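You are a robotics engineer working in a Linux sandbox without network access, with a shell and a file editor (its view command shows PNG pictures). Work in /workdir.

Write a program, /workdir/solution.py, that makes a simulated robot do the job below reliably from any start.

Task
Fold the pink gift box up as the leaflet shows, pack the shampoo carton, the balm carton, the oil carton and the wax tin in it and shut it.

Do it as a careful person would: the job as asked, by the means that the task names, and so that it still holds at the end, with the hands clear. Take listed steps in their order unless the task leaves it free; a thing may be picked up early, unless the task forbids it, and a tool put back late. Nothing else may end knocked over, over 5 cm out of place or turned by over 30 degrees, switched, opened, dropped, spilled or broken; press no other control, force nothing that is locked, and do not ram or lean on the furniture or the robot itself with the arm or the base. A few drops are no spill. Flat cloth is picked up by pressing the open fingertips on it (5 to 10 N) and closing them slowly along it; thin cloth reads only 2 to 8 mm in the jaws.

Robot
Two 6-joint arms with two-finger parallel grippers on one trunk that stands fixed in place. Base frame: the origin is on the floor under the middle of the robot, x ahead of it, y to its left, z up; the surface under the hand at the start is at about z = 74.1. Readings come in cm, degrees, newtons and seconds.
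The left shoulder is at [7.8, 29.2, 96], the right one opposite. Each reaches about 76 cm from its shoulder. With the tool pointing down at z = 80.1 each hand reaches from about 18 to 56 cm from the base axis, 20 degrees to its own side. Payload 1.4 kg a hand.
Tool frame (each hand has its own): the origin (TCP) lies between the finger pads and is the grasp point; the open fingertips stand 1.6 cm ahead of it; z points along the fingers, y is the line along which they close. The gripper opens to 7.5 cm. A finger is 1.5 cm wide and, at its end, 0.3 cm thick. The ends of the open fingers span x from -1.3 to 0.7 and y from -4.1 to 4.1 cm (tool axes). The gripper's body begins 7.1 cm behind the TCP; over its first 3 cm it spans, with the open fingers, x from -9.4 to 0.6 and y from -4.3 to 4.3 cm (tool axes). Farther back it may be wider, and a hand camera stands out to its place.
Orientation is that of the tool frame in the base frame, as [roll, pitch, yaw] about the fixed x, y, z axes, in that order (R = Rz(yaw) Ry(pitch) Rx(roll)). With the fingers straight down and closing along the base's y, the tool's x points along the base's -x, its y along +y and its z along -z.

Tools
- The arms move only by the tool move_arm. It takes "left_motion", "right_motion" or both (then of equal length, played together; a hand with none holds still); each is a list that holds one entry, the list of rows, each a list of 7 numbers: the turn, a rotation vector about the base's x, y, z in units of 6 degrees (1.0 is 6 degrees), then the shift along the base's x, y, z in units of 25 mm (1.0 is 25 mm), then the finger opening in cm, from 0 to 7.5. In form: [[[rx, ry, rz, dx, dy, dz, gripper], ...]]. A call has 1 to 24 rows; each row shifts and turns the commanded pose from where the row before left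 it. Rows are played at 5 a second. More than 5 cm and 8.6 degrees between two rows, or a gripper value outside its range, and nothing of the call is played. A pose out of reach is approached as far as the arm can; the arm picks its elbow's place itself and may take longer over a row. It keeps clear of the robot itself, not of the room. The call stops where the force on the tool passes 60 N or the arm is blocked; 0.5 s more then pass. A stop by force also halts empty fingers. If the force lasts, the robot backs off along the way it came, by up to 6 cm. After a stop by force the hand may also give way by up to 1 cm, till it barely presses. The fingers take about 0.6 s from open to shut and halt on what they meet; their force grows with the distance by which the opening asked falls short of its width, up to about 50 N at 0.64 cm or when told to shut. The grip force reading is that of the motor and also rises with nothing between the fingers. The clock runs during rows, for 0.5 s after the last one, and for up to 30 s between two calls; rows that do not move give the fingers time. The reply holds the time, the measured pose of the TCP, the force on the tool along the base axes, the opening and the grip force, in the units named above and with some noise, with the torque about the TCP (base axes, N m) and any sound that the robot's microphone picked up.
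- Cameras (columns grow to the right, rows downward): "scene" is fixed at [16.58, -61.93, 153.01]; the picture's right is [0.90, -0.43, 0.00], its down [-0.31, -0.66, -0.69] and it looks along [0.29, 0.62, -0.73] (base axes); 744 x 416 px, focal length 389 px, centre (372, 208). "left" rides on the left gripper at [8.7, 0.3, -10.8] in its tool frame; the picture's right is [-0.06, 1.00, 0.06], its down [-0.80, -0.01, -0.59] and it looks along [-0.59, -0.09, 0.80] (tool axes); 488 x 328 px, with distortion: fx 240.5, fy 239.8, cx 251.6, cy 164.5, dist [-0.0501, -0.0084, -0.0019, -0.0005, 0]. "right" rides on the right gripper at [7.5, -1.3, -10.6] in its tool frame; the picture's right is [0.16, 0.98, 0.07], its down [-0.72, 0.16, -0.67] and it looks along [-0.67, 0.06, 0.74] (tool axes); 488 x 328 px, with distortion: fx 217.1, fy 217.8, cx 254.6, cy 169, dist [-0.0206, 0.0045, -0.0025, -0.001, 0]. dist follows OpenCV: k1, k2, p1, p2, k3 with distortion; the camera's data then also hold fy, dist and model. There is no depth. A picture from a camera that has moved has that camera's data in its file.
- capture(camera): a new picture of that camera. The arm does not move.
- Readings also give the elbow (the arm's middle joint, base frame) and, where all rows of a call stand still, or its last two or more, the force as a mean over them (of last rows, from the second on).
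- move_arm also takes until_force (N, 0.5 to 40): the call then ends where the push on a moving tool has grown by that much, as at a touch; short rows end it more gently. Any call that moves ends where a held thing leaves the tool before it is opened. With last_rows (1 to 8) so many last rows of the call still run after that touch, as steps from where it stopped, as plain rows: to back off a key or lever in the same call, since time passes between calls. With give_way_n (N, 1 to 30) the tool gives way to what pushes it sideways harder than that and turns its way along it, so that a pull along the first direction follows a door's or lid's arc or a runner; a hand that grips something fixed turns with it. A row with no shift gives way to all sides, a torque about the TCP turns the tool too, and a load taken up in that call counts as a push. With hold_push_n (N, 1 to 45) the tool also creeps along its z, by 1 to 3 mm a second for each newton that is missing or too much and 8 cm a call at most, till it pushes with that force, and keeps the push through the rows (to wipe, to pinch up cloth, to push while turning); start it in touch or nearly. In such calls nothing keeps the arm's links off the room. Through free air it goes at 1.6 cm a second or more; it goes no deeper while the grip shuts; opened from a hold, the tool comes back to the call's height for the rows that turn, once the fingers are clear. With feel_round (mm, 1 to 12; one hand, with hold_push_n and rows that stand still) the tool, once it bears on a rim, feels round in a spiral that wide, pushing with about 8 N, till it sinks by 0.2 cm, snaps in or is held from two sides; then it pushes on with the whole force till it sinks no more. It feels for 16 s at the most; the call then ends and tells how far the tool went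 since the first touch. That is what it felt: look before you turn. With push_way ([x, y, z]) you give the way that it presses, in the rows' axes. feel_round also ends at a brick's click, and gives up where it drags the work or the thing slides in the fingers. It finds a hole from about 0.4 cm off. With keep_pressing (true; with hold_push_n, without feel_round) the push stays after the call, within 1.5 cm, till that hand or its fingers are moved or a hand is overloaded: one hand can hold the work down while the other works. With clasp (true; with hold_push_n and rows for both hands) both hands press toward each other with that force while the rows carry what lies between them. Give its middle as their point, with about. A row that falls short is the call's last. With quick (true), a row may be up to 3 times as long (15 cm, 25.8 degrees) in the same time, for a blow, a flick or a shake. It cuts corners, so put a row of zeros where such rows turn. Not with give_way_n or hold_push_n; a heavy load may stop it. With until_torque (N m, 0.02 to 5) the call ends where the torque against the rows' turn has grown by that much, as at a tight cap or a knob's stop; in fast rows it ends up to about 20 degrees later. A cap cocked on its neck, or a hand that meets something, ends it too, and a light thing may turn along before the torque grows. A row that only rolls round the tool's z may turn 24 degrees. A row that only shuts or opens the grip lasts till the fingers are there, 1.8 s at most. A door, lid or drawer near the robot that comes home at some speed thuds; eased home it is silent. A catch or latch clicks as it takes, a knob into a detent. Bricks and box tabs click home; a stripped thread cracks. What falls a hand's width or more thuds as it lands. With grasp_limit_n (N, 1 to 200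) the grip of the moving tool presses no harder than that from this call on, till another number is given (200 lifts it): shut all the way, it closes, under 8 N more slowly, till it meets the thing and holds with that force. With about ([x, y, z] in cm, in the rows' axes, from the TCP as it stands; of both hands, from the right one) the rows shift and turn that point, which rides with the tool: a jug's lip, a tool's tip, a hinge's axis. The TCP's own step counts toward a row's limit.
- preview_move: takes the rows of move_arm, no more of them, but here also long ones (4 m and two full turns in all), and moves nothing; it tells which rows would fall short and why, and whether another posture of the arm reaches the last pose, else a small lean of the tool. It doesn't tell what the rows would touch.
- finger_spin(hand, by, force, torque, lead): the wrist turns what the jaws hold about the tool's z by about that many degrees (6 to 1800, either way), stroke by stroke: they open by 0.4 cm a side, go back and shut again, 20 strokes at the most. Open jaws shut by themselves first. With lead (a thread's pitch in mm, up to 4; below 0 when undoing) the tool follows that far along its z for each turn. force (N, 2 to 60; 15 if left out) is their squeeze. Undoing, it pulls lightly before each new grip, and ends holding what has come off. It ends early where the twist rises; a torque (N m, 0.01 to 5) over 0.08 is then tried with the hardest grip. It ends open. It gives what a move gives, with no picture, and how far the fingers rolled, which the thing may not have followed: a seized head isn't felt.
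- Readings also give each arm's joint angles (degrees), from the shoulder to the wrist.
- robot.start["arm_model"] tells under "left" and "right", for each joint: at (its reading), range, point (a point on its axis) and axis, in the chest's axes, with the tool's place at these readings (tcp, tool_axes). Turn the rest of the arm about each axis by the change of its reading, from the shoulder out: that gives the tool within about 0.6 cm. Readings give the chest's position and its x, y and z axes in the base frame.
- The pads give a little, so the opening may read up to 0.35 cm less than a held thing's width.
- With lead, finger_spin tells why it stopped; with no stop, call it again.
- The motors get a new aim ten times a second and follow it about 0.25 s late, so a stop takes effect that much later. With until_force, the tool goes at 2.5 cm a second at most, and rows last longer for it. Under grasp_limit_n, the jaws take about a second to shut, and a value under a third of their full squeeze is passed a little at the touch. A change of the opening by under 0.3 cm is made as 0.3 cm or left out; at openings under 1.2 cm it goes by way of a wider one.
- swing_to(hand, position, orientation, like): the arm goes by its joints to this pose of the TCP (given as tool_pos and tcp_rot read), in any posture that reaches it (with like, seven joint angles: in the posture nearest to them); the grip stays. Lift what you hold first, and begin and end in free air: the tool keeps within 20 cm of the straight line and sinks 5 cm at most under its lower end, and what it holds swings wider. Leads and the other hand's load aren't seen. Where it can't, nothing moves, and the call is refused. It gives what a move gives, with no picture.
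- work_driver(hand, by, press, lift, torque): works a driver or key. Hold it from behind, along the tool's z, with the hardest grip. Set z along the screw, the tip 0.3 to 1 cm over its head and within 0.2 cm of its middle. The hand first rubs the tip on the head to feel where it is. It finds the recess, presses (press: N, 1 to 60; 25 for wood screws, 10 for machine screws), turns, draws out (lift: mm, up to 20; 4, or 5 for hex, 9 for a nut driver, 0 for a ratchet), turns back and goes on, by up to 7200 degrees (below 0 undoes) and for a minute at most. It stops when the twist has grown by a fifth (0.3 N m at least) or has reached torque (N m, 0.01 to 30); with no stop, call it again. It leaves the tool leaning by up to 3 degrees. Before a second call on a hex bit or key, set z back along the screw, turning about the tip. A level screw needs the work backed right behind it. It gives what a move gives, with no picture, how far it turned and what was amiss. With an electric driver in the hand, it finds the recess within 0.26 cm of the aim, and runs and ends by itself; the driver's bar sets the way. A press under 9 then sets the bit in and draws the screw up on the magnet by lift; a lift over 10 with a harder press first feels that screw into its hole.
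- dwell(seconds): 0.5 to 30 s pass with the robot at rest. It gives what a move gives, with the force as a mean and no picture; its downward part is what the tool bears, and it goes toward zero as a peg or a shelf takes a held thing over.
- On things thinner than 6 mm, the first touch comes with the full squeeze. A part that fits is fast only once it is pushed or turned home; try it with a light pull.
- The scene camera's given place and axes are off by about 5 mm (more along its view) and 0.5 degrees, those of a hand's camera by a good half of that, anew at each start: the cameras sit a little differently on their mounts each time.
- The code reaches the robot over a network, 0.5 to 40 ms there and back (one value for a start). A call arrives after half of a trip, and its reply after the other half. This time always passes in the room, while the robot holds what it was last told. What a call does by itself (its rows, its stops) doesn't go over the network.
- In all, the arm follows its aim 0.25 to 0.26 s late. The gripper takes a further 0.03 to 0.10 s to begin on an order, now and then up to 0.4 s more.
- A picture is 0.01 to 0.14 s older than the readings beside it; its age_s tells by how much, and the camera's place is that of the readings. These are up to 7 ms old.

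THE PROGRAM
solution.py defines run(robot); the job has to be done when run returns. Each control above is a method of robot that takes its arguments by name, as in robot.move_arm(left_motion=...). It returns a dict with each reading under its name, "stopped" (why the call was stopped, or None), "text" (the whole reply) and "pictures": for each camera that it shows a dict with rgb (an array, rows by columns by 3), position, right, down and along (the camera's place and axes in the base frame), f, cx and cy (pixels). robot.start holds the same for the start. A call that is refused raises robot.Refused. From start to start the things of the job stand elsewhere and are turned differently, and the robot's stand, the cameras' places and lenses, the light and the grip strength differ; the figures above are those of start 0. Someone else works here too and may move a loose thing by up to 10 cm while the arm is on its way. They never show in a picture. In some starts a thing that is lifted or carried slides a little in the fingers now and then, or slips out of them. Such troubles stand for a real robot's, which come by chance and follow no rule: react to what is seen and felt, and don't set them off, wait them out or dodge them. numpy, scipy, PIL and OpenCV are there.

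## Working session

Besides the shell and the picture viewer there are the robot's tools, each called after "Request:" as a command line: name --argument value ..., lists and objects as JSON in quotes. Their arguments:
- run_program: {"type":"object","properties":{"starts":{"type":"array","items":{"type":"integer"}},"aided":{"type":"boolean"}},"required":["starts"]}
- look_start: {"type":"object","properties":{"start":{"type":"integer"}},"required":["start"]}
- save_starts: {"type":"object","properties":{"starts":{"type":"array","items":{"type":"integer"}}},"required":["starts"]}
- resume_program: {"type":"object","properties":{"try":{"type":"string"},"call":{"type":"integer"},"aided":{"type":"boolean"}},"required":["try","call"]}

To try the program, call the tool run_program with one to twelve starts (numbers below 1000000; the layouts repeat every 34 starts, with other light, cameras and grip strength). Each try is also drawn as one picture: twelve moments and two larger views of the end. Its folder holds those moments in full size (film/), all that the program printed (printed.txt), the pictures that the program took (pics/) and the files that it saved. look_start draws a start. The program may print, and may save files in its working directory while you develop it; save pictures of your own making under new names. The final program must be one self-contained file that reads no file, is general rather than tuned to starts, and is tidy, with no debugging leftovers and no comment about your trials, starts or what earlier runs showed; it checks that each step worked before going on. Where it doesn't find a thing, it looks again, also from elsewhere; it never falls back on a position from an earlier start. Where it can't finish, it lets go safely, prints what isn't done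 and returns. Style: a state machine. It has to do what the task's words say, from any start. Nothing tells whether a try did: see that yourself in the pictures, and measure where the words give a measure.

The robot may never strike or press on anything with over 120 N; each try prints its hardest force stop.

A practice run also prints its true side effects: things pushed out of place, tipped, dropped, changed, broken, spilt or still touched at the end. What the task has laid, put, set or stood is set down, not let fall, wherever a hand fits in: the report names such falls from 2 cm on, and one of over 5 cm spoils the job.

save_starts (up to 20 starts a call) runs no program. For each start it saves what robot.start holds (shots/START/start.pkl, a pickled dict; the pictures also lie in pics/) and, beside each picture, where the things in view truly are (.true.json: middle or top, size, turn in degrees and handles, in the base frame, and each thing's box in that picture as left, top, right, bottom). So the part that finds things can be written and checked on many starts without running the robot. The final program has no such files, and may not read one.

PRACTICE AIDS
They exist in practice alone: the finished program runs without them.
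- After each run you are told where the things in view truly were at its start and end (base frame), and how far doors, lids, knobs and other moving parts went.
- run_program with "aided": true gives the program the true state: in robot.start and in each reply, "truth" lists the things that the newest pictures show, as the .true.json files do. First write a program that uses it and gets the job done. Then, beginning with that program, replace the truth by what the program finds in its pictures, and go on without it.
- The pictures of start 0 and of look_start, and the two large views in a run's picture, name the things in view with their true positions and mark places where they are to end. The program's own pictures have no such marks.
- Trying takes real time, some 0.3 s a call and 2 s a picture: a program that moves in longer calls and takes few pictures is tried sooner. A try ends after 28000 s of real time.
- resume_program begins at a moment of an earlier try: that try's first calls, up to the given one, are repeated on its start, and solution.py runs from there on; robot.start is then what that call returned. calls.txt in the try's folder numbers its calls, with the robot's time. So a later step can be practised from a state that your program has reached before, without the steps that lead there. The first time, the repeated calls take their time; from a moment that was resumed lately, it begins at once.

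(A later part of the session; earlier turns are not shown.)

```bash
cd /workdir && cat src/e_goods.py src/e_rig.py
```

```text
# ---------------------------------------------------------------- the goods

TIN = "wax tin"
KINDS = {   # tint and usual size
    "balm carton": (Tint(130, 38, 0.17, 1.1), (10.7, 3.65, 2.2)),
    "shampoo carton": (Tint(208, 24, 0.33, 1.1), (10.1, 4.4, 2.2)),
    "oil carton": (Tint(42, 16, 0.35, 1.1), (8.0, 2.6, 2.2)),
    TIN: (Tint(2, 16, 0.52, 1.1), (5.3, 5.3, 2.2)),
}
COMPASS = rot(EZ, np.arange(0, 360, 10))[:, :2, 0]


class Good(namedtuple("Good", "name T size")):
    """A carton or the tin; T is the pose of the middle of its foot."""

    def block(self):
        return self.T, self.size * (-0.5, -0.5, 0), self.size * (0.5, 0.5, 1)

    def corners(self):
        foot = COMPASS[::2] if self.name == TIN else np.array([(1, 1), (-1, 1), (-1, -1), (1, -1)])
        return apply(self.T, np.vstack([np.insert(foot / 2, 2, z, 1) for z in (0, 1)]) * self.size)

    def dots(self, share=1.0):
        """Points spread over this share of the top."""
        share *= 0.8 if self.name == TIN else 1
        return apply(self.T, np.mgrid[-1:1:8j, -1:1:4j, 1:2].reshape(3, -1).T * self.size * (share / 2, share / 2, 1))

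    def place(self):
        return self.T[:3, 3]

    def moved(self, T):
        return self._replace(T=T @ self.T)


def blobs(view, name):
    """Outlines of the patches that have this good's tint."""
    mask = cv2.morphologyEx(view.tinted(KINDS[name][0]), cv2.MORPH_OPEN, np.ones((3, 3))) * view.free
    mask = cv2.morphologyEx(mask, cv2.MORPH_CLOSE, np.ones((7, 7)))
    hulls = [cv2.convexHull(contour) for contour in cv2.findContours(mask, cv2.RETR_EXTERNAL, cv2.CHAIN_APPROX_SIMPLE)[0]]
    return [np.float32(hull[:, 0]) for hull in hulls if cv2.contourArea(hull) > 60]


def fit_good(view, eye, blob, guess, poses, resize):
    """The good near the guess whose outline matches the blob, and how much the two overlap (1 at best)."""
    extent = (blob @ COMPASS.T).max(0) + 0.8

    def varied(v):
        stretch = v[[3, 3, 5]] if guess.name == TIN else v[3:]
        return Good(guess.name, guess.T @ pose(rot(EZ, 10 * v[2]), (*v[:2], 0)), guess.size * (1 + resize * stretch))

    def misses(v, clear):
        reach = view.project(eye, varied(v).corners()) @ COMPASS.T
        miss = extent - reach.max(0)
        short = np.sqrt(np.log1p(miss ** 2 / 4)) * clear[reach.argmax(0)]
        return np.r_[np.where(miss > 0, 2 * np.arcsinh(miss / 4), -short), 0.1 * v[:3], v[3:]]

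    def visible(points):
        return view.shows(view.project(eye, points)) & (first_hit(poses, eye[:3, 3], points) > 0.97)

    v, clear = np.zeros(6), np.full(len(guess.corners()), 0.5)
    for _ in range(3):
        v = least_squares(misses, v, args=(clear,), max_nfev=15).x
        clear = visible(varied(v).corners())
    good = varied(v)
    hull = cv2.convexHull(np.float32(view.project(eye, good.corners())))
    common = cv2.intersectConvexConvex(hull, blob)[0]
    due = cv2.contourArea(hull) * max(visible(good.dots(0.85)).mean(), 0.5)
    return good, min(common / max(due + cv2.contourArea(blob) - common, 1), 1) - 0.03 * norm(v[3:])


def spot_good(view, eye, name, poses, z):
    """All that looks like this good, lying at this height, with how well it does."""
    size = np.array(KINDS[name][1])
    for blob in blobs(view, name):
        middle, sides, turn = cv2.minAreaRect(np.float32(view.on_plane(eye, blob, z + 1.5)[:, :2]))
        if 12 < middle[0] < 82 and abs(middle[1]) < 68 and 0.3 < np.prod(sides) / np.prod(size[:2]) < 3.5:
            T = pose(rot(EZ, turn + 90 * (sides[1] > sides[0])), (*middle, z))
            yield fit_good(view, eye, blob, Good(name, T, size), poses, 0.05)


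# ---------------------------------------------------------------- moving

class Setback(Exception):
    """A step went wrong and may be tried again."""


class Step(namedtuple("Step", "T grip force point", defaults=((0, 0, 0), pad()))):
    """A true tool pose and an opening, with the force that this point of the tool is to exert there."""

    def raised(self, height):
        return Step(pose(p=(0, 0, height)) @ self.T, self.grip, point=self.point)

    def load(self, hand, q):
        """By how much the soft joints must be commanded beyond q to give that force."""
        if not np.any(self.force):
            return np.zeros(6)
        axes, points = joint_axes(hand, q)
        return (np.cross(apply(self.T, self.point) - points, self.force) * axes).sum(1) / 100 / STIFFNESS


class Arm:
    def __init__(self, robot, hand, world):
        self.robot, self.hand, self.world = robot, hand, world
        self.sag, self.way = np.zeros(6), np.zeros(6)
        self.take(robot.start)
        self.grip = float(np.clip(self.width, 0, WIDE))
        self.command, self.aim, self.load = self.read, self.read, np.zeros(6)
        self.carried, self.clicks = None, 0   # the good in the jaws, in the tool's frame; the clicks heard so far

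    @staticmethod
    def pose_read(reply, hand):
        return pose(Rotation.from_euler("xyz", reply[hand + "_tcp_rot"], degrees=True).as_matrix(),
                    reply[hand + "_tool_pos"])

    def take(self, reply):
        self.read = ik(self.hand, self.pose_read(reply, self.hand))
        self.width = reply[self.hand + "_grip_width"]
        self.squeeze = reply[self.hand + "_gripper_force"]
        self.force = np.array(reply[self.hand + "_ft_force"], float)

    def bend(self):
        lag = self.read - self.command
        return GEAR_GIVE * lag + 0.1 * np.tanh(lag / 0.2)

    def error(self):
        return self.world.joint_error(self.hand, self.read)

    def joints(self):
        return self.read + self.bend() + self.error()

    def place(self):
        return fk(self.hand, self.joints())

    def balls(self):
        return ball_places(self.hand, self.joints(), self.width)

    def here(self):
        return Step(self.place(), self.grip)

    def orders_to(self, step, speed):
        """Commanded joints and openings that lead straight to the step, at most speed cm apart."""
        start, load, grip = fk(self.hand, self.aim + self.error()), self.load, self.grip
        turn = rotvec(step.T[:3, :3] @ start[:3, :3].T)
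        shift = apply(step.T, step.point) - apply(start, step.point)
        more = step.load(self.hand, ik(self.hand, step.T)) - load
        n = int(max(norm(shift) / speed, (norm(turn) + norm(more)) / min(3 + 2 * speed, 7),
                    abs(step.grip - grip) / (2 * speed))) + 1
        orders = []
        for t in np.arange(1, n + 1) / n:
            R = cv2.Rodrigues(np.radians(t * turn))[0] @ start[:3, :3]
            q = ik(self.hand, tool_at(R, apply(start, step.point) + t * shift, step.point))
            aim = q - self.world.joint_error(self.hand, q)
            self.way = np.clip(self.way + (aim - self.aim) / 0.15, -1, 1)
            self.aim, self.load, self.grip = aim, load + t * more, grip + t * (step.grip - grip)
            command = aim + (1 + GEAR_GIVE) * self.load - self.sag + STICTION * self.way
            orders.append((np.clip(command, JOINT_LOW - 1, JOINT_HIGH + 1), float(np.clip(self.grip, 0, WIDE))))
        return orders

    def play(self, orders, **options):
        """Plays as many orders as one call takes, and returns those that are left."""
        rows, owners = [], []
        for i, (command, grip) in enumerate(orders):
            before, after = fk(self.hand, [self.command, command])
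            turn, shift = rotvec(after[:3, :3] @ before[:3, :3].T), after[:3, 3] - before[:3, 3]
            n = int(max(norm(turn) / 8.4, norm(shift) / 4.8)) + 1
            if len(rows) + n > 24:
                break
            rows += [[*(turn / 6 / n).tolist(), *(shift / 2.5 / n).tolist(), grip]] * n
            owners += [i] * n
            self.command = command
        reply = self.robot.move_arm(**{self.hand + "_motion": [rows]}, **options)
        self.take(reply)
        self.clicks += reply["text"].count("click")
        if "left the tool" in reply["text"] and not self.carried:
            self.command = self.read
            return orders[owners[int(re.search(r"in row (\d+)", reply["text"])[1]) - 1]:]
        if reply["stopped"] or "out of reach" in reply["text"]:
            self.aim, self.load = self.read, np.zeros(6)
            self.command = self.read if reply["stopped"] else self.command
            raise Setback(f"the {self.hand} arm was stopped")
        return orders[owners[-1] + 1:]

    def go(self, *steps, speed=1.0, rest=0, **options):
        read, load = self.read, self.load
        orders = [order for step in steps for order in self.orders_to(step, speed)]
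        orders += orders[-1:] * rest
        while orders:
            orders = self.play(orders, **options)
        self.world.arm_moved(self.hand, max(abs(self.read - read) + 8 * abs(self.load - load)), self.load)

    def glide(self, *steps, speed=3.0, **options):
        """A move that ends in free air, and so shows how far the joints sag."""
        self.go(*steps, speed=speed, rest=1, **options)
        self.sag += np.clip(0.7 * (self.read - self.aim), -0.7, 0.7)

    def relax(self):
        """Stops pushing, where the hand is."""
        self.go(self.here(), speed=0.6)

    def miss(self, step):
        return apply(self.place(), step.point) - apply(step.T, step.point)

    def settle(self, step, speed=1.5):
        for _ in range(3):
            self.glide(step, speed=speed)
            if norm(self.miss(step)) < 0.15:
                break

    def follow(self, steps, push, most, stride=0.8):
        """Pushes along closely spaced steps, as hard as it takes up to a limit; tells whether it got to the end."""
        places = np.array([apply(step.T, step.point) for step in steps])
        ways = np.gradient(places, axis=0)
        along = np.append(0, np.cumsum(norm(np.diff(places, axis=0))))
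        done, stalls = 0.0, 0
        while done < along[-1] - 0.5 * stride and stalls < 3:
            i = min(np.searchsorted(along, done + stride), len(steps) - 1)
            self.go(steps[i]._replace(force=steps[i].force + push * unit(ways[i])), speed=0.5)
            got = along[np.argmin([norm(self.miss(step)) for step in steps])]
            push = np.clip(push + 2.5 * (along[i] - got), 0, most)
            stalls, done = stalls + (push == most and got < done + 0.1), got
        return stalls < 3


class Rig:
    """Both arms and the cameras, and the room they have."""

    def __init__(self, robot):
        self.robot = robot
        self.world = World({hand: inv(Arm.pose_read(robot.start, hand)) @ View(hand, robot.start["pictures"][hand]).T
                            for hand in HANDS})
        self.arms = {hand: Arm(robot, hand, self.world) for hand in HANDS}
        self.gains = dict.fromkeys(CAMERAS, 1)
        for camera in CAMERAS:
            view = self.view_of(camera, robot.start)
            self.gains[camera] = view.grey_gains(self.world.eye(view), self.world.x[2])

    def picture(self, camera):
        return self.view_of(camera, self.robot.capture(camera=camera))

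    def view_of(self, camera, reply):
        view = View(camera, reply["pictures"][camera], self.gains[camera])
        if camera in HANDS:
            arm = self.arms[camera]
            view.read = arm.read = ik(camera, view.T @ inv(self.world.mounts[camera]))
            view.bend = arm.bend()
        eye = self.world.eye(view)
        for hand, arm in self.arms.items():
            view.hide_balls(eye, arm.balls(), RADII + (0.1 if hand == camera else 0.7))
            if camera == "scene":
                base, _, elbow = frames(hand, arm.joints())[:3, :3, 3]
                view.hide_balls(eye, np.vstack([np.linspace(base, elbow, 7), base - 6 * EZ]), [5] * 8)
        return view

    def goods_about(self, but=None):
        world = self.world
        goods = [*world.goods.values(), *(good.moved(world.box()) for good in world.packed.values())]
        return [good for good in goods if good.name != but]

    def look(self, cameras=CAMERAS, doubts=None):
        """Updates the box from new pictures; doubts gives the course of each crease whose angle is not known."""
        views = [self.picture(camera) for camera in cameras]
        carried = [arm.carried.moved(arm.place()) for arm in self.arms.values() if arm.carried]
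        masks = [view.free.copy() for view in views]
        for view, good in itertools.product(views, self.goods_about() + carried):
            if good.name not in self.world.packed or self.world.angle("lid") < 45:
                view.hide(view.project(self.world.eye(view), good._replace(size=good.size + (1, 1, 0)).corners()))
        self.world.update(views, doubts or {})
        for view, mask in zip(views, masks):
            view.free = mask
        return views

    def standing(self, but=None):
        """Blocks for the goods and for the panels that rise from the table, but for one and what it carries."""
        poses = {name: T for name, T in self.world.poses().items() if but not in lineage(name)}
        blocks = [block for block in panel_blocks(poses) if top_of(block) > self.world.x[2] + 1]
        return blocks + [good.block() for good in self.goods_about(but)]

    def inland(self, points):
        """How far behind the table's near edge these points lie."""
        return apply(inv(self.world.table), points)[..., 0]

    def room(self, hand, steps, blocks=(), blades=False, beyond=0):
        """The least room (cm) that these steps leave to the joints' ends and to all around; and the arm's balls."""
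        q = np.array([ik(hand, step.T) for step in steps])
        room = joint_margin(q - self.arms[hand].error()).min() / 3
        if room < -3:
            return room, None
        loads = np.array([step.load(hand, posture) for step, posture in zip(steps, q)])
        grips, pressing = np.array([step.grip for step in steps]), abs(loads).max(1) > 3
        balls = ball_places(hand, q, grips)
        swept = np.concatenate([balls, ball_places(hand, (q + loads)[pressing], grips[pressing])])
        height = balls[..., 2] - self.world.x[2]
        gaps = [room, joint_margin(q + loads - self.arms[hand].error()) / 3, (25 - abs(loads)) / 2,
                (swept[..., 0] - RADII - np.interp(swept[..., 2], (90, 100), (16, 14)))[:, BALLS[:, 0] == 6],
                (height - RADII)[:, ~BLADE], self.world.depth + beyond + 0.25 * height - self.inland(balls) - RADII]
        gaps += [self.inland(apply(step.T, step.point)) - 1 for step in steps if step.force[2] < -10]
        gaps += [(block_distance(balls, *block) - RADII)[:, blades | ~BLADE] + 1 for block in blocks]
        return min(np.min(gap) for gap in gaps), swept

    @staticmethod
    def apart(balls, others):
        """The room between two arms, over any number of postures of each."""
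        a, b = balls.reshape(-1, 3), others.reshape(-1, 3)
        return (cdist(a, b) - np.resize(RADII, len(a))[:, None] - np.resize(RADII, len(b))).min() - 3

    def rank(self, options, *around):
        """Options (cost, hand, steps, payload) as (room, cost, hand, balls, payload), the best first."""
        ranked = [(*self.room(hand, steps, *around), cost, hand, payload) for cost, hand, steps, payload in options]
        ranked = [(room, cost, hand, balls, payload) for room, balls, cost, hand, payload in ranked if room > -1]
        return sorted(ranked, key=lambda option: option[1] - self.comfort(option[0]))

    @staticmethod
    def comfort(room):
        return -6 * np.exp(-room)

    def best(self, ranked):
        """The best of the ranked options, and how good it is."""
        return (self.comfort(ranked[0][0]) - ranked[0][1], ranked[0][4]) if ranked else (-np.inf, None)

    def choose(self, works, holds):
        """The best pair of ranked options that go with each other, and how good it is."""
        best = (-np.inf, None, None)
        for room, cost, hand, balls, work in works:
            for room2, cost2, hand2, balls2, hold in holds:
                score = self.comfort(room) + self.comfort(room2) - cost - cost2
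                if score <= best[0]:
                    break
                if hand2 != hand:
                    score += self.comfort(self.apart(balls, balls2) / 2)
                    best = max(best, (score, work, hold), key=lambda pair: pair[0])
        return best

    def over(self, step):
        """The step, lifted clear of all that stands on the table."""
        step = step.raised(max(self.world.x[2] + WALL + 2.8 - apply(step.T, pad())[2], 0))
        balls = BALLS[BALLS[:, 0] == 6]
        places = apply(step.T, balls[:, 1:4] + np.outer(balls[:, 5], EY) * step.grip / 2)
        places = np.vstack([places] + [arm.carried.moved(step.T).corners() for arm in self.arms.values() if arm.carried])
        lifts, radii = np.arange(0, 20.0), np.pad(balls[:, 4], (0, len(places) - len(balls)))
        close = [(block_distance(places + lifts[:, None, None] * EZ, *block) - radii).min(1) < 2 for block in self.standing()]
        return step.raised(max(lifts[np.any(close, 0)], default=-1) + 1 if close else 0)

    def parked(self, hand):
        return Step(pose(DOWN, (32, 36 * SIDE[hand], self.world.x[2] + 19)), self.arms[hand].grip)

    def route(self, hand, start, goal):
        """Steps from one pose to another by the joints, never sinking below the lower end, and over all in between."""
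        a, b = ik(hand, start.T), ik(hand, goal.T)
        shares = np.linspace(0, 1, int(abs(b - a).max() / 12) + 2)
        steps = [Step(fk(hand, a + t * (b - a)), start.grip + t * (goal.grip - start.grip)) for t in shares]
        heights = np.array([apply(step.T, pad())[2] for step in steps])
        between = [step.raised(max(min(heights[[0, -1]]) - z, 0)) for step, z in zip(steps[1:-1], heights[1:-1])]
        return [steps[0], *map(self.over, between), steps[-1]]

    def travel(self, **goals):
        """Brings the hands to these steps in free air, one at a time, by the shortest way with room."""
        blocks, best = self.standing(), (-np.inf, [])
        for parks in ((), ("left",), ("right",), HANDS, HANDS[::-1]):
            for order in itertools.permutations(goals):
                now, legs, room = {hand: arm.here() for hand, arm in self.arms.items()}, [], np.inf
                for hand, goal in [(hand, self.parked(hand)) for hand in parks] + [(hand, goals[hand]) for hand in order]:
                    steps, still = self.route(hand, now[hand], goal), now[OTHER[hand]]
                    free, balls = self.room(hand, steps[1:], blocks, True)
                    if balls is not None:
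                        free = min(free, self.apart(balls, ball_places(OTHER[hand], ik(OTHER[hand], still.T), still.grip)) / 2)
                    room, now[hand] = min(room, free), goal
                    legs.append((hand, steps[1:]))
                score = self.comfort(room) - 0.1 * sum(len(steps) for _, steps in legs)
                if set(parks) <= set(goals) and score > best[0]:
                    best = (score, legs)
        for hand, steps in best[1]:
            if len(steps) > 1 or not np.allclose(steps[0].T, self.arms[hand].place(), atol=0.05, rtol=0.02):
                self.arms[hand].glide(*steps, speed=4.0)

    def park(self):
        self.travel(**{hand: self.parked(hand) for hand in HANDS})

    def alone(self, hand, step):
        """Brings one hand over the step, with the other out of the way."""
        self.travel(**{OTHER[hand]: self.parked(OTHER[hand]), hand: self.over(step)})

    def lift(self, *hands):
        for hand in hands:
            self.arms[hand].glide(self.over(self.arms[hand].here()), speed=2.0)
```

```bash
cd /workdir && cat src/f_fold.py
```

```text
# ---------------------------------------------------------------- folding

OUTER, INNER = 1, -1


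def fingertip(lean, across):
    """The lowest corner of a fingertip when the hand leans so far toward its camera."""
    return np.array([0.4 if lean >= 0 else -0.55, across, 1.6])


class Stance(namedtuple("Stance", "world hand crease along turn lean")):
    """A hand that closes across a crease. Places are given as x (out from the crease) and z (over the table)."""

    def frame(self):
        return self.world.box() @ crease_frame(self.crease)

    def point(self, finger, grip):
        return fingertip(self.lean, -np.sign(self.turn) * finger * grip / 2)

    def step(self, x, z, tilt, grip, finger=OUTER, force=(0, 0)):
        """A positive tilt raises the outer finger."""
        F, point = self.frame(), self.point(finger, grip)
        R = F[:3, :3] @ rot(EY, -tilt) @ rot(EZ, self.turn) @ DOWN @ rot(EY, -self.lean)
        return Step(tool_at(R, apply(F, (x, self.along, z)), point), grip, F[:3, :3] @ (force[0], 0, force[1]), point)

    def where(self, arm, finger=OUTER):
        return apply(inv(self.frame()) @ arm.place(), self.point(finger, arm.width))[::2]

    def as_aimed(self, arm):
        """This stance, at that place along the crease where the arm aims now."""
        return self._replace(along=apply(inv(self.frame()) @ fk(arm.hand, arm.aim + arm.error()), self.point(0, 0))[1])

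    def polar(self, panel, y):
        """How far from the crease, and at which angle, this place on a panel's middle line now is."""
        x, _, z = apply(inv(self.frame()) @ self.world.poses()[panel], (0, y, MID))
        return np.hypot(x, z - MID), heading((x, z - MID))

    def pinch(self, x, tilt, width, press, squeeze=0.0):
        """The inner finger presses on the card at x, and the jaws are told to shut to less than this width."""
        return self.step(x, BOARD, tilt, width, INNER, (0, -press))._replace(grip=width - squeeze)

    def bend(self, x, radius, angle, press):
        """A pinch whose outer fingertip is behind a flap at this angle, so far from its crease."""
        across = behind(radius, angle) - (x, BOARD)
        step = self.pinch(x, heading(across), norm(across), press)
        return step._replace(point=self.point(np.interp(angle, (110, 160), (-1, 0)), step.grip))

    def scoop(self, length, angle, push=0.0, overlap=1.8):
        """The slanted outer finger under the edge of a flap at this angle, and later behind it."""
        steep = max(angle, 65)
        x, z = behind(length, angle) - overlap * np.array([cos(steep), sin(steep)])
        inward = -np.interp(steep - angle, (0, 25), (0, push))
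        return self.step(x, max(z, 0.1), -25, 3.0, force=(inward * cos(angle), inward * sin(angle)))

    def heave(self, length, angle, push=0.0):
        """The slanted, shut fingers under the lid's far end, and later behind it, as it rises with the back wall."""
        steep = max(angle, 66)
        x, z = behind(length, angle) - 2 * np.array([cos(steep), sin(steep)])
        inward = -np.interp(steep - angle, (0, 30), (0, push))
        return self.step(x, max(z, 0.3), -40, 0.2, INNER, (inward * cos(angle), inward * sin(angle)))

    def lower(self, angle, push=0.0, brace=0.0):
        """The inner finger on the lid, at this angle to the upright back wall; the outer one closes in behind the wall."""
        place = behind(np.interp(angle, (66, 90), (5, 6.5)), 90 + angle) + (0, WALL)
        across = (np.interp(angle, (40, 64), (2.5, MID)), 3.8) - place
        return self.step(*place, max(heading(across), -40), min(norm(across), WIDE), INNER,
                         (-brace - push * cos(angle), -push * sin(angle)))

    def tuck(self, lid, flap, push=0.0):
        """From the front, the shut fingertips on the middle of the lid's flap, when lid and flap are at these angles."""
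        T = self.world.poses(changes={"lid": lid + 90 - self.world.angle("back"), "flap": flap})["flap"]
        x, _, z = apply(inv(self.frame()) @ T, PANELS["flap"].crease + (0, 2.0, -0.35))
        return self.step(x, z, -25, 0.2, INNER, (-push, 0))

    def roll(self, wall, over, push=0.0):
        """The inner fingertip behind the inner wall, when the front wall and the roll over it are at these angles."""
        x, z = behind(WALL, wall) + 0.66 * np.array([cos(wall + over / 2), sin(wall + over / 2)]) + behind(3.1, wall + over) - MID
        tilt = np.interp(over, (90, 170), (-20, 0))
        grip = max((np.interp(over, (0, 60, 100, 125), (0, 2, 2, MID)) - x) / cos(tilt), 0.95 if over > 90 else 1.5)
        return self.step(x, z, tilt, grip, INNER, (-push * sin(wall + over), push * cos(wall + over)))


def behind(radius, angle):
    """The place on the outer face of a flap at this angle, so far from its crease."""
    return np.array([radius * cos(angle) + MID * sin(angle), MID + radius * sin(angle) - MID * cos(angle)])


class Astride(namedtuple("Astride", "world hand ear turn skew lean")):
    """A hand astride a side wall at an ear. Places are given from the ear's crease: inward, and along the wall."""

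    def step(self, finger, inward, along, z, grip, tilt=0, force=(0, 0)):
        """That finger's leading corner at this place; a tilt lowers the outer finger."""
        box, signs = self.world.box(), -np.sign(PANELS[self.ear].crease) * (1, 1, 0)
        R = rot(EY, -signs[0] * tilt) @ rot(EZ, self.turn + self.skew) @ DOWN @ rot(EY, -self.lean)
        point = fingertip(-self.fin_leads(), -finger * np.sign(R[0, 1]) * signs[0] * grip / 2)
        place = signs * (inward - HALF_X, along - 7.82, 0) + z * EZ
        return Step(box @ tool_at(R, place, point), grip, box[:3, :3] @ (signs * (*force, 0)), point)

    def fin_leads(self):
        return int(self.turn * PANELS[self.ear].crease[1] < 0)

    def poke(self, angle, push=0.0):
        """The outer fingertip low behind the ear, where it does not tip the side wall."""
        inward, along = (4.4 * sin(angle), -4.4 * cos(angle)) if angle > 0 else (6 * sin(angle), -4.4)
        return self.step(OUTER, inward, along, 1.3, np.clip(2.8 - inward, 3.5, WIDE), 18,
                         (push * cos(angle), push * sin(angle)))

    def swing(self, angle, push=0.0, outside=1.6):
        """The inner finger behind the ear's top edge, and the other one so far outside the wall."""
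        lead = 2.5 * np.tan(RAD * (42 - self.lean if self.fin_leads() else self.lean))
        inward, along = 3.5 * sin(angle) - MID * cos(angle), -3.5 * cos(angle) - MID * sin(angle)
        return self.step(INNER, inward, along - lead, 2.2, inward + outside, 0, (push * cos(angle), push * sin(angle)))


class Hold(namedtuple("Hold", "world hand place turn lean grip")):
    """Fingertips that press the box to the table."""

    def step(self, force=(0, 0, 0)):
        box, point = self.world.box(), fingertip(self.lean, 0)
        R = box[:3, :3] @ rot(EZ, self.turn) @ DOWN @ rot(EY, -self.lean)
        return Step(tool_at(R, apply(box, self.place), point), self.grip, force, point)


def flap_length(name):
    outline = PANELS[name].outline
    return apply(inv(crease_frame(name)), np.column_stack([outline, np.zeros(len(outline))]))[:, 0].max()


class Folder(Rig):
    """The ways of bending the card."""

    def stances(self, crease, alongs, leans=(-12, -3, 4, 12, 19, 26)):
        for hand, along, turn, lean in itertools.product(HANDS, alongs, (90, -90), leans):
            yield 0.02 * abs(lean - 4) + 0.06 * abs(along - alongs[0]), Stance(self.world, hand, crease, along, turn, lean)

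    def holds(self, places, blocks=(), z=BOARD, grip=6.0, leans=(-20, 3, 20, 35), force=22):
        """Ranked ways of pressing on the box at these places, of which the first is liked best."""
        options = []
        for hand, place, turn, lean in itertools.product(HANDS, places, range(0, 360, 30), leans):
            hold = Hold(self.world, hand, (*place, z), turn, lean, grip)
            options.append((0.05 * norm(np.subtract(place, places[0])) + 0.012 * abs(lean), hand,
                            [hold.step(-force * EZ), hold.step().raised(7.5 - z)], hold))
        return self.rank(options, self.standing() + list(blocks), True)

    def press(self, hold, force):
        arm = self.arms[hold.hand]
        arm.settle(hold.step().raised(1))
        if arm.miss(hold.step())[2] > 1.8:
            raise Setback("something is in the way of the holding hand")
        arm.go(hold.step(), hold.step(-force * EZ))
        self.world.loosen_box(0.3, 1)

    def release(self, hold):
        arm = self.arms[hold.hand]
        arm.relax()
        self.lift(hold.hand)
        self.world.loosen_box(0.8, 2)

    def take_hold(self, hold, hand, step, force):
        """One hand holds the box down, and the other waits over its first step."""
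        self.travel(**{hold.hand: self.over(hold.step()), hand: self.over(step)})
        before = self.world.x[:2].copy()
        self.look()
        if norm(self.world.x[:2] - before) > 2.5:
            raise Setback("the box has been moved")
        self.press(hold, force)

    def berths(self, least):
        """Places (x, y, yaw) square to the table's edge to which the box can be drawn without touching the goods."""
        world, here = self.world, self.world.x[World.PLACE]
        square = here[2] + wrap(heading(world.table[:, 0]) - here[2], 180)

        def gap(place):
            with world.box_at(place):
                return min((block_distance(good.dots(), *block).min() for good in world.goods.values()
                            for block in panel_blocks(world.poses())), default=np.inf)

        enough = min(gap(here) - 0.2, 1.5)
        for depth, aside, turn in itertools.product(np.arange(least, world.depth - 15, 3), range(-16, 17, 4), (0, -12, 12)):
            x = (world.table[:3, 3] @ world.table[:3, 0] + depth - aside * world.table[1, 0]) / world.table[0, 0]
            place = np.array([x, aside, square + turn])
            if 33 < x < max(41, world.table[0, 3] + least + 5) and min(map(gap, np.linspace(here, place, 5)[1:])) > enough:
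                yield place

    def arrange(self, plan, least=7.0):
        """The best plan, after drawing the box to a better place if the hands can't work where it is."""
        for _ in range(3):
            here, found = self.world.x[World.PLACE], plan()
            best = (found[0] + 1, None)
            for place in sorted(self.berths(least), key=lambda p: norm((p - here) * (1, 1, 0.3))) if found[0] < -3 else ():
                with self.world.box_at(place):
                    best = max(best, (plan()[0], place), key=lambda pair: pair[0])
                if best[0] > -2:
                    break
            if best[1] is None:
                break
            self.drag(best[1])
        else:
            found = plan()
        if found[1] is None:
            raise Setback("the hands have no room for the next step")
        return found[1:]

    def drag(self, place):
        """Presses on the box and draws it to this place (x, y, yaw)."""
        world, here = self.world, self.world.x[World.PLACE]
        if world.angle("lid") > 80:
            ranked = self.holds([(0, -2), (-3, -2)], z=TOP, force=14)
        elif world.packed:
            ranked = self.holds([(0, 10.5), (-3, 10.5)], force=14)
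        else:
            ranked = self.holds([(0, 2), (-4, 2), (4, 2), (0, -3), (0, 6)], force=14)
        with world.box_at(place):
            hold = self.best(self.rank([(cost - self.comfort(room), hand, [hold.step(-14 * EZ), hold.step().raised(7)], hold)
                                        for room, cost, hand, _, hold in ranked]))[1]
        if hold is None:
            if norm(place - here) < 6:
                raise Setback("no hand can draw the box")
            return self.drag((here + place) / 2)
        arm = self.arms[hold.hand]
        self.alone(hold.hand, hold.step())
        self.look([hold.hand, "scene"])
        self.press(hold, 14)
        grasp, path = inv(arm.place()) @ world.box(), []
        for between in np.linspace(world.x[World.PLACE], place, 5):
            with world.box_at(between):
                path.append(hold.step(-14 * EZ))
        way = path[-1].T[:3, 3] - path[0].T[:3, 3]
        arm.go(*[step._replace(force=step.force + 4.5 * way / (norm(way) + 0.5)) for step in path], path[-1], speed=0.6)
        box = arm.place() @ grasp
        world.x[World.PLACE] = *box[:2, 3], here[2] + wrap(heading(box[:, 0]) - here[2])
        world.loosen_box(0.8, 5)
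        self.release(hold)
        self.look()

    def straddle(self, stance, x, press):
        """Presses the inner finger on the card at x with the outer one just on the table; tells at which tilt."""
        arm = self.arms[stance.hand]
        arm.glide(stance.step(x, 2.5, -4.4, WIDE, INNER))
        self.look([stance.hand])
        arm.settle(stance.step(x, 1.1, -4.4, WIDE, INNER))
        arm.go(stance.pinch(x, -4.4, WIDE, 0), stance.pinch(x, -4.4, WIDE, 5), speed=0.3)
        for tilt in np.arange(-4.4, 0, 0.7):
            arm.go(stance.pinch(x, tilt, WIDE, press))
            if arm.force @ stance.frame()[:3, 0] > -0.14 * press:
                break
        return tilt

    def crack(self, stance, length, top=26, press=28):
        """Lifts a flat flap by its edge till its crease gives. The inner finger slides, which keeps the pinch tight."""
        arm, level = self.arms[stance.hand], self.straddle(stance, length - 7.05, press)

        def pinched(tilt, more=0.0):
            width = np.interp(tilt, (level, 12, top), (6.6, 5.6, 5.4))
            x = np.sqrt(length ** 2 - (width * sin(max(tilt + 2, 0))) ** 2) - width * cos(tilt)
            return stance.step(x, BOARD, tilt, width + more, INNER, (-0.2 * press, -press))

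        arm.go(stance.pinch(length - 7.05, level, 7.2, press, 0.6), rest=1)
        arm.go(*[pinched(tilt) for tilt in (*np.arange(level, 12, 1.2), *np.linspace(13, top, 4))])
        arm.go(pinched(top, 1.0))
        self.let_go(stance, stance.where(arm, INNER)[0], top)

    def let_go(self, stance, x, tilt):
        self.arms[stance.hand].glide(stance.pinch(x, tilt, WIDE, 0), stance.step(x + 0.3, 2.5, tilt / 2, WIDE, INNER),
                                     speed=1.5, grasp_limit_n=200)
        self.world.loosen_box(0.5, 2)

    def ratchet(self, stance, length, top, press=24):
        """Takes a flap whose edge is off the table as far over as one pinch can."""
        arm, start = self.arms[stance.hand], self.world.angle(stance.crease)
        edge = behind(length, start)
        x = max(max(edge[0], 0.3) + 0.5 - WIDE, -length - 0.8)
        level = np.interp(edge[1], (1, 2, 4), (-4, -1, 5))
        radius = min(length - 1.2, 0.15 - 0.5 * x)

        def on_edge(angle, tilt):
            return (behind(length, angle) - (x, BOARD)) @ (cos(tilt), sin(tilt))

        arm.settle(stance.step(x, 1.1, level, WIDE, INNER))
        arm.go(stance.pinch(x, level, WIDE, 0), stance.pinch(x, level, WIDE, press))
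        if start < 70:
            arm.go(stance.pinch(x, level, 6.9, press, 0.8), rest=2, grasp_limit_n=0.45 * press)
            for tilt in (14, 28):
                width = arm.width - 0.6
                arm.go(stance.pinch(x, tilt, width, press, min(1.2, width - on_edge(110, 28))), speed=0.5)
            while on_edge(105, 28) < arm.width < width - 0.5:
                width = arm.width - 0.5
                arm.go(stance.pinch(x, 28, width, press, 0.8), speed=0.5, rest=1)
        if start >= 70 or arm.width < on_edge(100, 28):
            path = [stance.bend(x, radius, angle, press) for angle in np.linspace(100, top if radius > 1.9 else 120, 6)]
            arm.go(*path, speed=0.5, rest=1, grasp_limit_n=0.7 * press)
            arm.go(*path[::-1], speed=0.5)
        arm.go(stance.pinch(x, 20, WIDE, press), speed=0.5, grasp_limit_n=200)
        self.let_go(stance, x, 20)

    def flap_options(self, name, alongs, length=None, whole=True):
        """Ranked stances for lifting a flap's edge and, if whole, for working it right over."""
        length = length or flap_length(name)
        return self.rank([(cost + 2 * (s.lean < -5), s.hand, [
            s.step(length - 7, 7, 0, WIDE, INNER), s.pinch(length - 7, -4.5, WIDE, 28), s.pinch(length - 6.5, 28, 6, 26)]
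            + whole * [s.pinch(-length - 0.8, 28, 5, 24), s.bend(-length - 0.8, length - 1.2, 170, 24)], s)
            for cost, s in self.stances(name, alongs)], self.standing(but="back" if "lid" in lineage(name) else name), True)

    def on_lid(self, stance, back):
        """The inner finger over its place on the lid, when the back wall is at this angle."""
        world, step = self.world, stance.step(flap_length(stance.crease) - 7, 2.5, -4.4, WIDE, INNER)
        place = apply(inv(world.box()) @ step.T, step.point)
        lid = world.poses(changes={"back": back, "lid": min(world.angle("lid"), back)})["lid"]
        return step._replace(T=tool_at(step.T[:3, :3], apply(lid, place), step.point))

    def bear_down(self, stance):
        """Brings the springy lid down near the table with the inner finger."""
        world = self.world
        self.arms[stance.hand].glide(*[self.on_lid(stance, back) for back in np.linspace(world.angle("back"), 0, 4)], speed=1.2)
        for name in ("back", "lid"):
            world.expect(name, min(world.angle(name), 6), 4)

    def ear_stance(self, name):
        end = np.sign(PANELS[name].crease[1])
        places = [(x, -end * y) for x in (0, -4, 4) for y in (3, 10.5, 16)]

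        def plan():
            options = []
            for hand, turn, skew, lean in itertools.product(HANDS, (90, -90), (0, -12, 12), (16, 26, 36)):
                s = Astride(self.world, hand, name, turn, skew, lean)
                steps = [s.poke(-35).raised(6), s.poke(-35), s.poke(100, 2), s.swing(30), s.swing(90, 2), s.swing(180)]
                options.append((0.1 * abs(skew) + 0.04 * (36 - lean), hand, steps, s))
            return self.choose(self.rank(options, self.standing()), self.holds(places))

        return self.arrange(plan)

    def poke_ear(self, stance):
        arm, start = self.arms[stance.hand], min(self.world.angle(stance.ear) - 15, -30)
        arm.glide(stance.poke(start).raised(5))
        self.look([stance.hand])
        arm.settle(stance.poke(start))
        arm.go(*[stance.poke(angle, 2) for angle in range(0, 81, 20)], speed=0.6)
        arm.go(*[stance.poke(angle) for angle in (50, 20)])

    def turn_ear(self, stance, top):
        """Swings an ear in, and pinches it toward its side wall up to the top angle."""
        arm, start = self.arms[stance.hand], self.world.angle(stance.ear) - 25
        arm.glide(stance.swing(start).raised(4))
        self.look([stance.hand])
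        arm.settle(stance.swing(start))
        arm.go(*[stance.swing(angle, 1.5) for angle in np.linspace(start, 110, 5)], stance.swing(130, 1.5, 0.5), speed=0.6)
        arm.go(stance.swing(145, 0, 0.1), stance.swing(top, 0, 0.1), speed=0.3, rest=2, grasp_limit_n=25)
        arm.go(stance.swing(135, 0, 0.1), *[stance.swing(angle) for angle in (110, 90, 70)], speed=0.6, grasp_limit_n=200)

    def front_stance(self):
        def plan():
            works = self.rank([(cost, s.hand, [s.scoop(11, 0).raised(6), s.scoop(11, 0), s.scoop(9.7, 95), s.roll(40, 0),
                                               s.roll(90, 0), s.roll(90, 90), s.step(MID, 1.8, 0, 1.0, force=(0, -34))], s)
                               for cost, s in self.stances("front", (0, -2, 2))], self.standing("front"))
            return self.choose(works, self.holds([(x, y) for x in (0, -3, 3) for y in (4, 1, 10.5)]))

        return self.arrange(plan)

    def scoop_front(self, stance):
        """Gets a finger under the lifted front edge, and raises the three front panels by it."""
        arm = self.arms[stance.hand]
        arm.settle(stance.scoop(11.2, 0).raised(0.5))
        arm.go(stance.step(10.6, 0, -25, 3, force=(0, -2)))
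        arm.follow([stance.scoop(9.7, angle, 4) for angle in range(6, 96)], 1, 8, 1.3)
        arm.go(*[stance.scoop(9.7, angle) for angle in (80, 60, 45)], stance.scoop(11.5, 40))

    def roll_front(self, stance):
        """Stands the front wall up, and rolls the inner wall over the ears and down."""
        arm, start = self.arms[stance.hand], min(stance.polar("inner", -17.95)[1] - 12, self.world.angle("front") + 2)
        arm.settle(stance.roll(start, 0).raised(5))
        arm.settle(stance.roll(start, 0).raised(1.5))
        arm.go(*[stance.roll(wall, 0) for wall in (55, 70, 85)])
        arm.go(*[stance.roll(90, over, over / 30) for over in (10, 30, 50, 70)], speed=0.6)
        arm.go(*[stance.roll(90, over, 7) for over in range(90, 131, 10)], speed=0.3)
        arm.go(*[stance.roll(90, over) for over in (140, 150, 160)], speed=0.3, rest=1, grasp_limit_n=20)
        arm.go(stance.step(MID, 3, 0, 1.0), speed=0.3, rest=2)

    def stroke_front(self, stance):
        """Pinches the rolled wall shut and strokes it downward, which sets the tabs in their slots."""
        arm = self.arms[stance.hand]
        arm.go(stance.step(0.8, 1.8, 0, 2.8), speed=0.4, rest=1)
        arm.go(stance.step(MID, 2.2, 0, 1.0)._replace(grip=0), speed=0.3, rest=3, grasp_limit_n=12)
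        for push in (18, 26, 34):
            if not self.tabs_clicked() and stance.where(arm)[1] > 0.7:
                arm.go(stance.step(MID, 1.8, 0, 1.0, force=(0, -push))._replace(grip=0), speed=0.2, rest=1)
        arm.relax()
        arm.go(stance.step(1.6, 1.8, 0, 4.0), speed=0.5, grasp_limit_n=200)

    def tabs_clicked(self):
        return sum(arm.clicks for arm in self.arms.values()) >= 2

    def lid_options(self, length, last):
        return self.rank([(cost + 0.3 * abs(s.along), s.hand, [
            s.heave(length + 3, 0).raised(7), *[s.heave(length, angle) for angle in (0, 35, 75)],
            *[s.lower(angle, angle / 9) for angle in (30, 66, 90) if angle <= last]], s)
            for cost, s in self.stances("back", (0, -2, 2), (-12, 4, 20, 35))], self.standing("back"))

    def raise_lid(self, stance, panel, y):
        """Lifts the lid by its far end, then pushes it low down, so that it is the back wall that comes upright."""
        arm, (length, start) = self.arms[stance.hand], stance.polar(panel, y)
        start = min(start, 70)
        outside = stance.heave(length + 3, start - 3)
        arm.glide(self.over(outside))
        arm.settle(outside.raised(0.3))
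        if start < 8:
            arm.go(stance.heave(length + 2, 0)._replace(force=-2 * EZ))
        arm.go(*[stance.heave(length, start + more, 2) for more in (1, 3, 6)], speed=0.6)
        arm.go(*[stance.heave(length - 0.8, angle, 2) for angle in np.arange(start + 12, 78, 6)], speed=0.9)
        arm.go(stance.heave(16, 85), stance.heave(12.5, 95), stance.lower(30, 2), speed=0.7)
```

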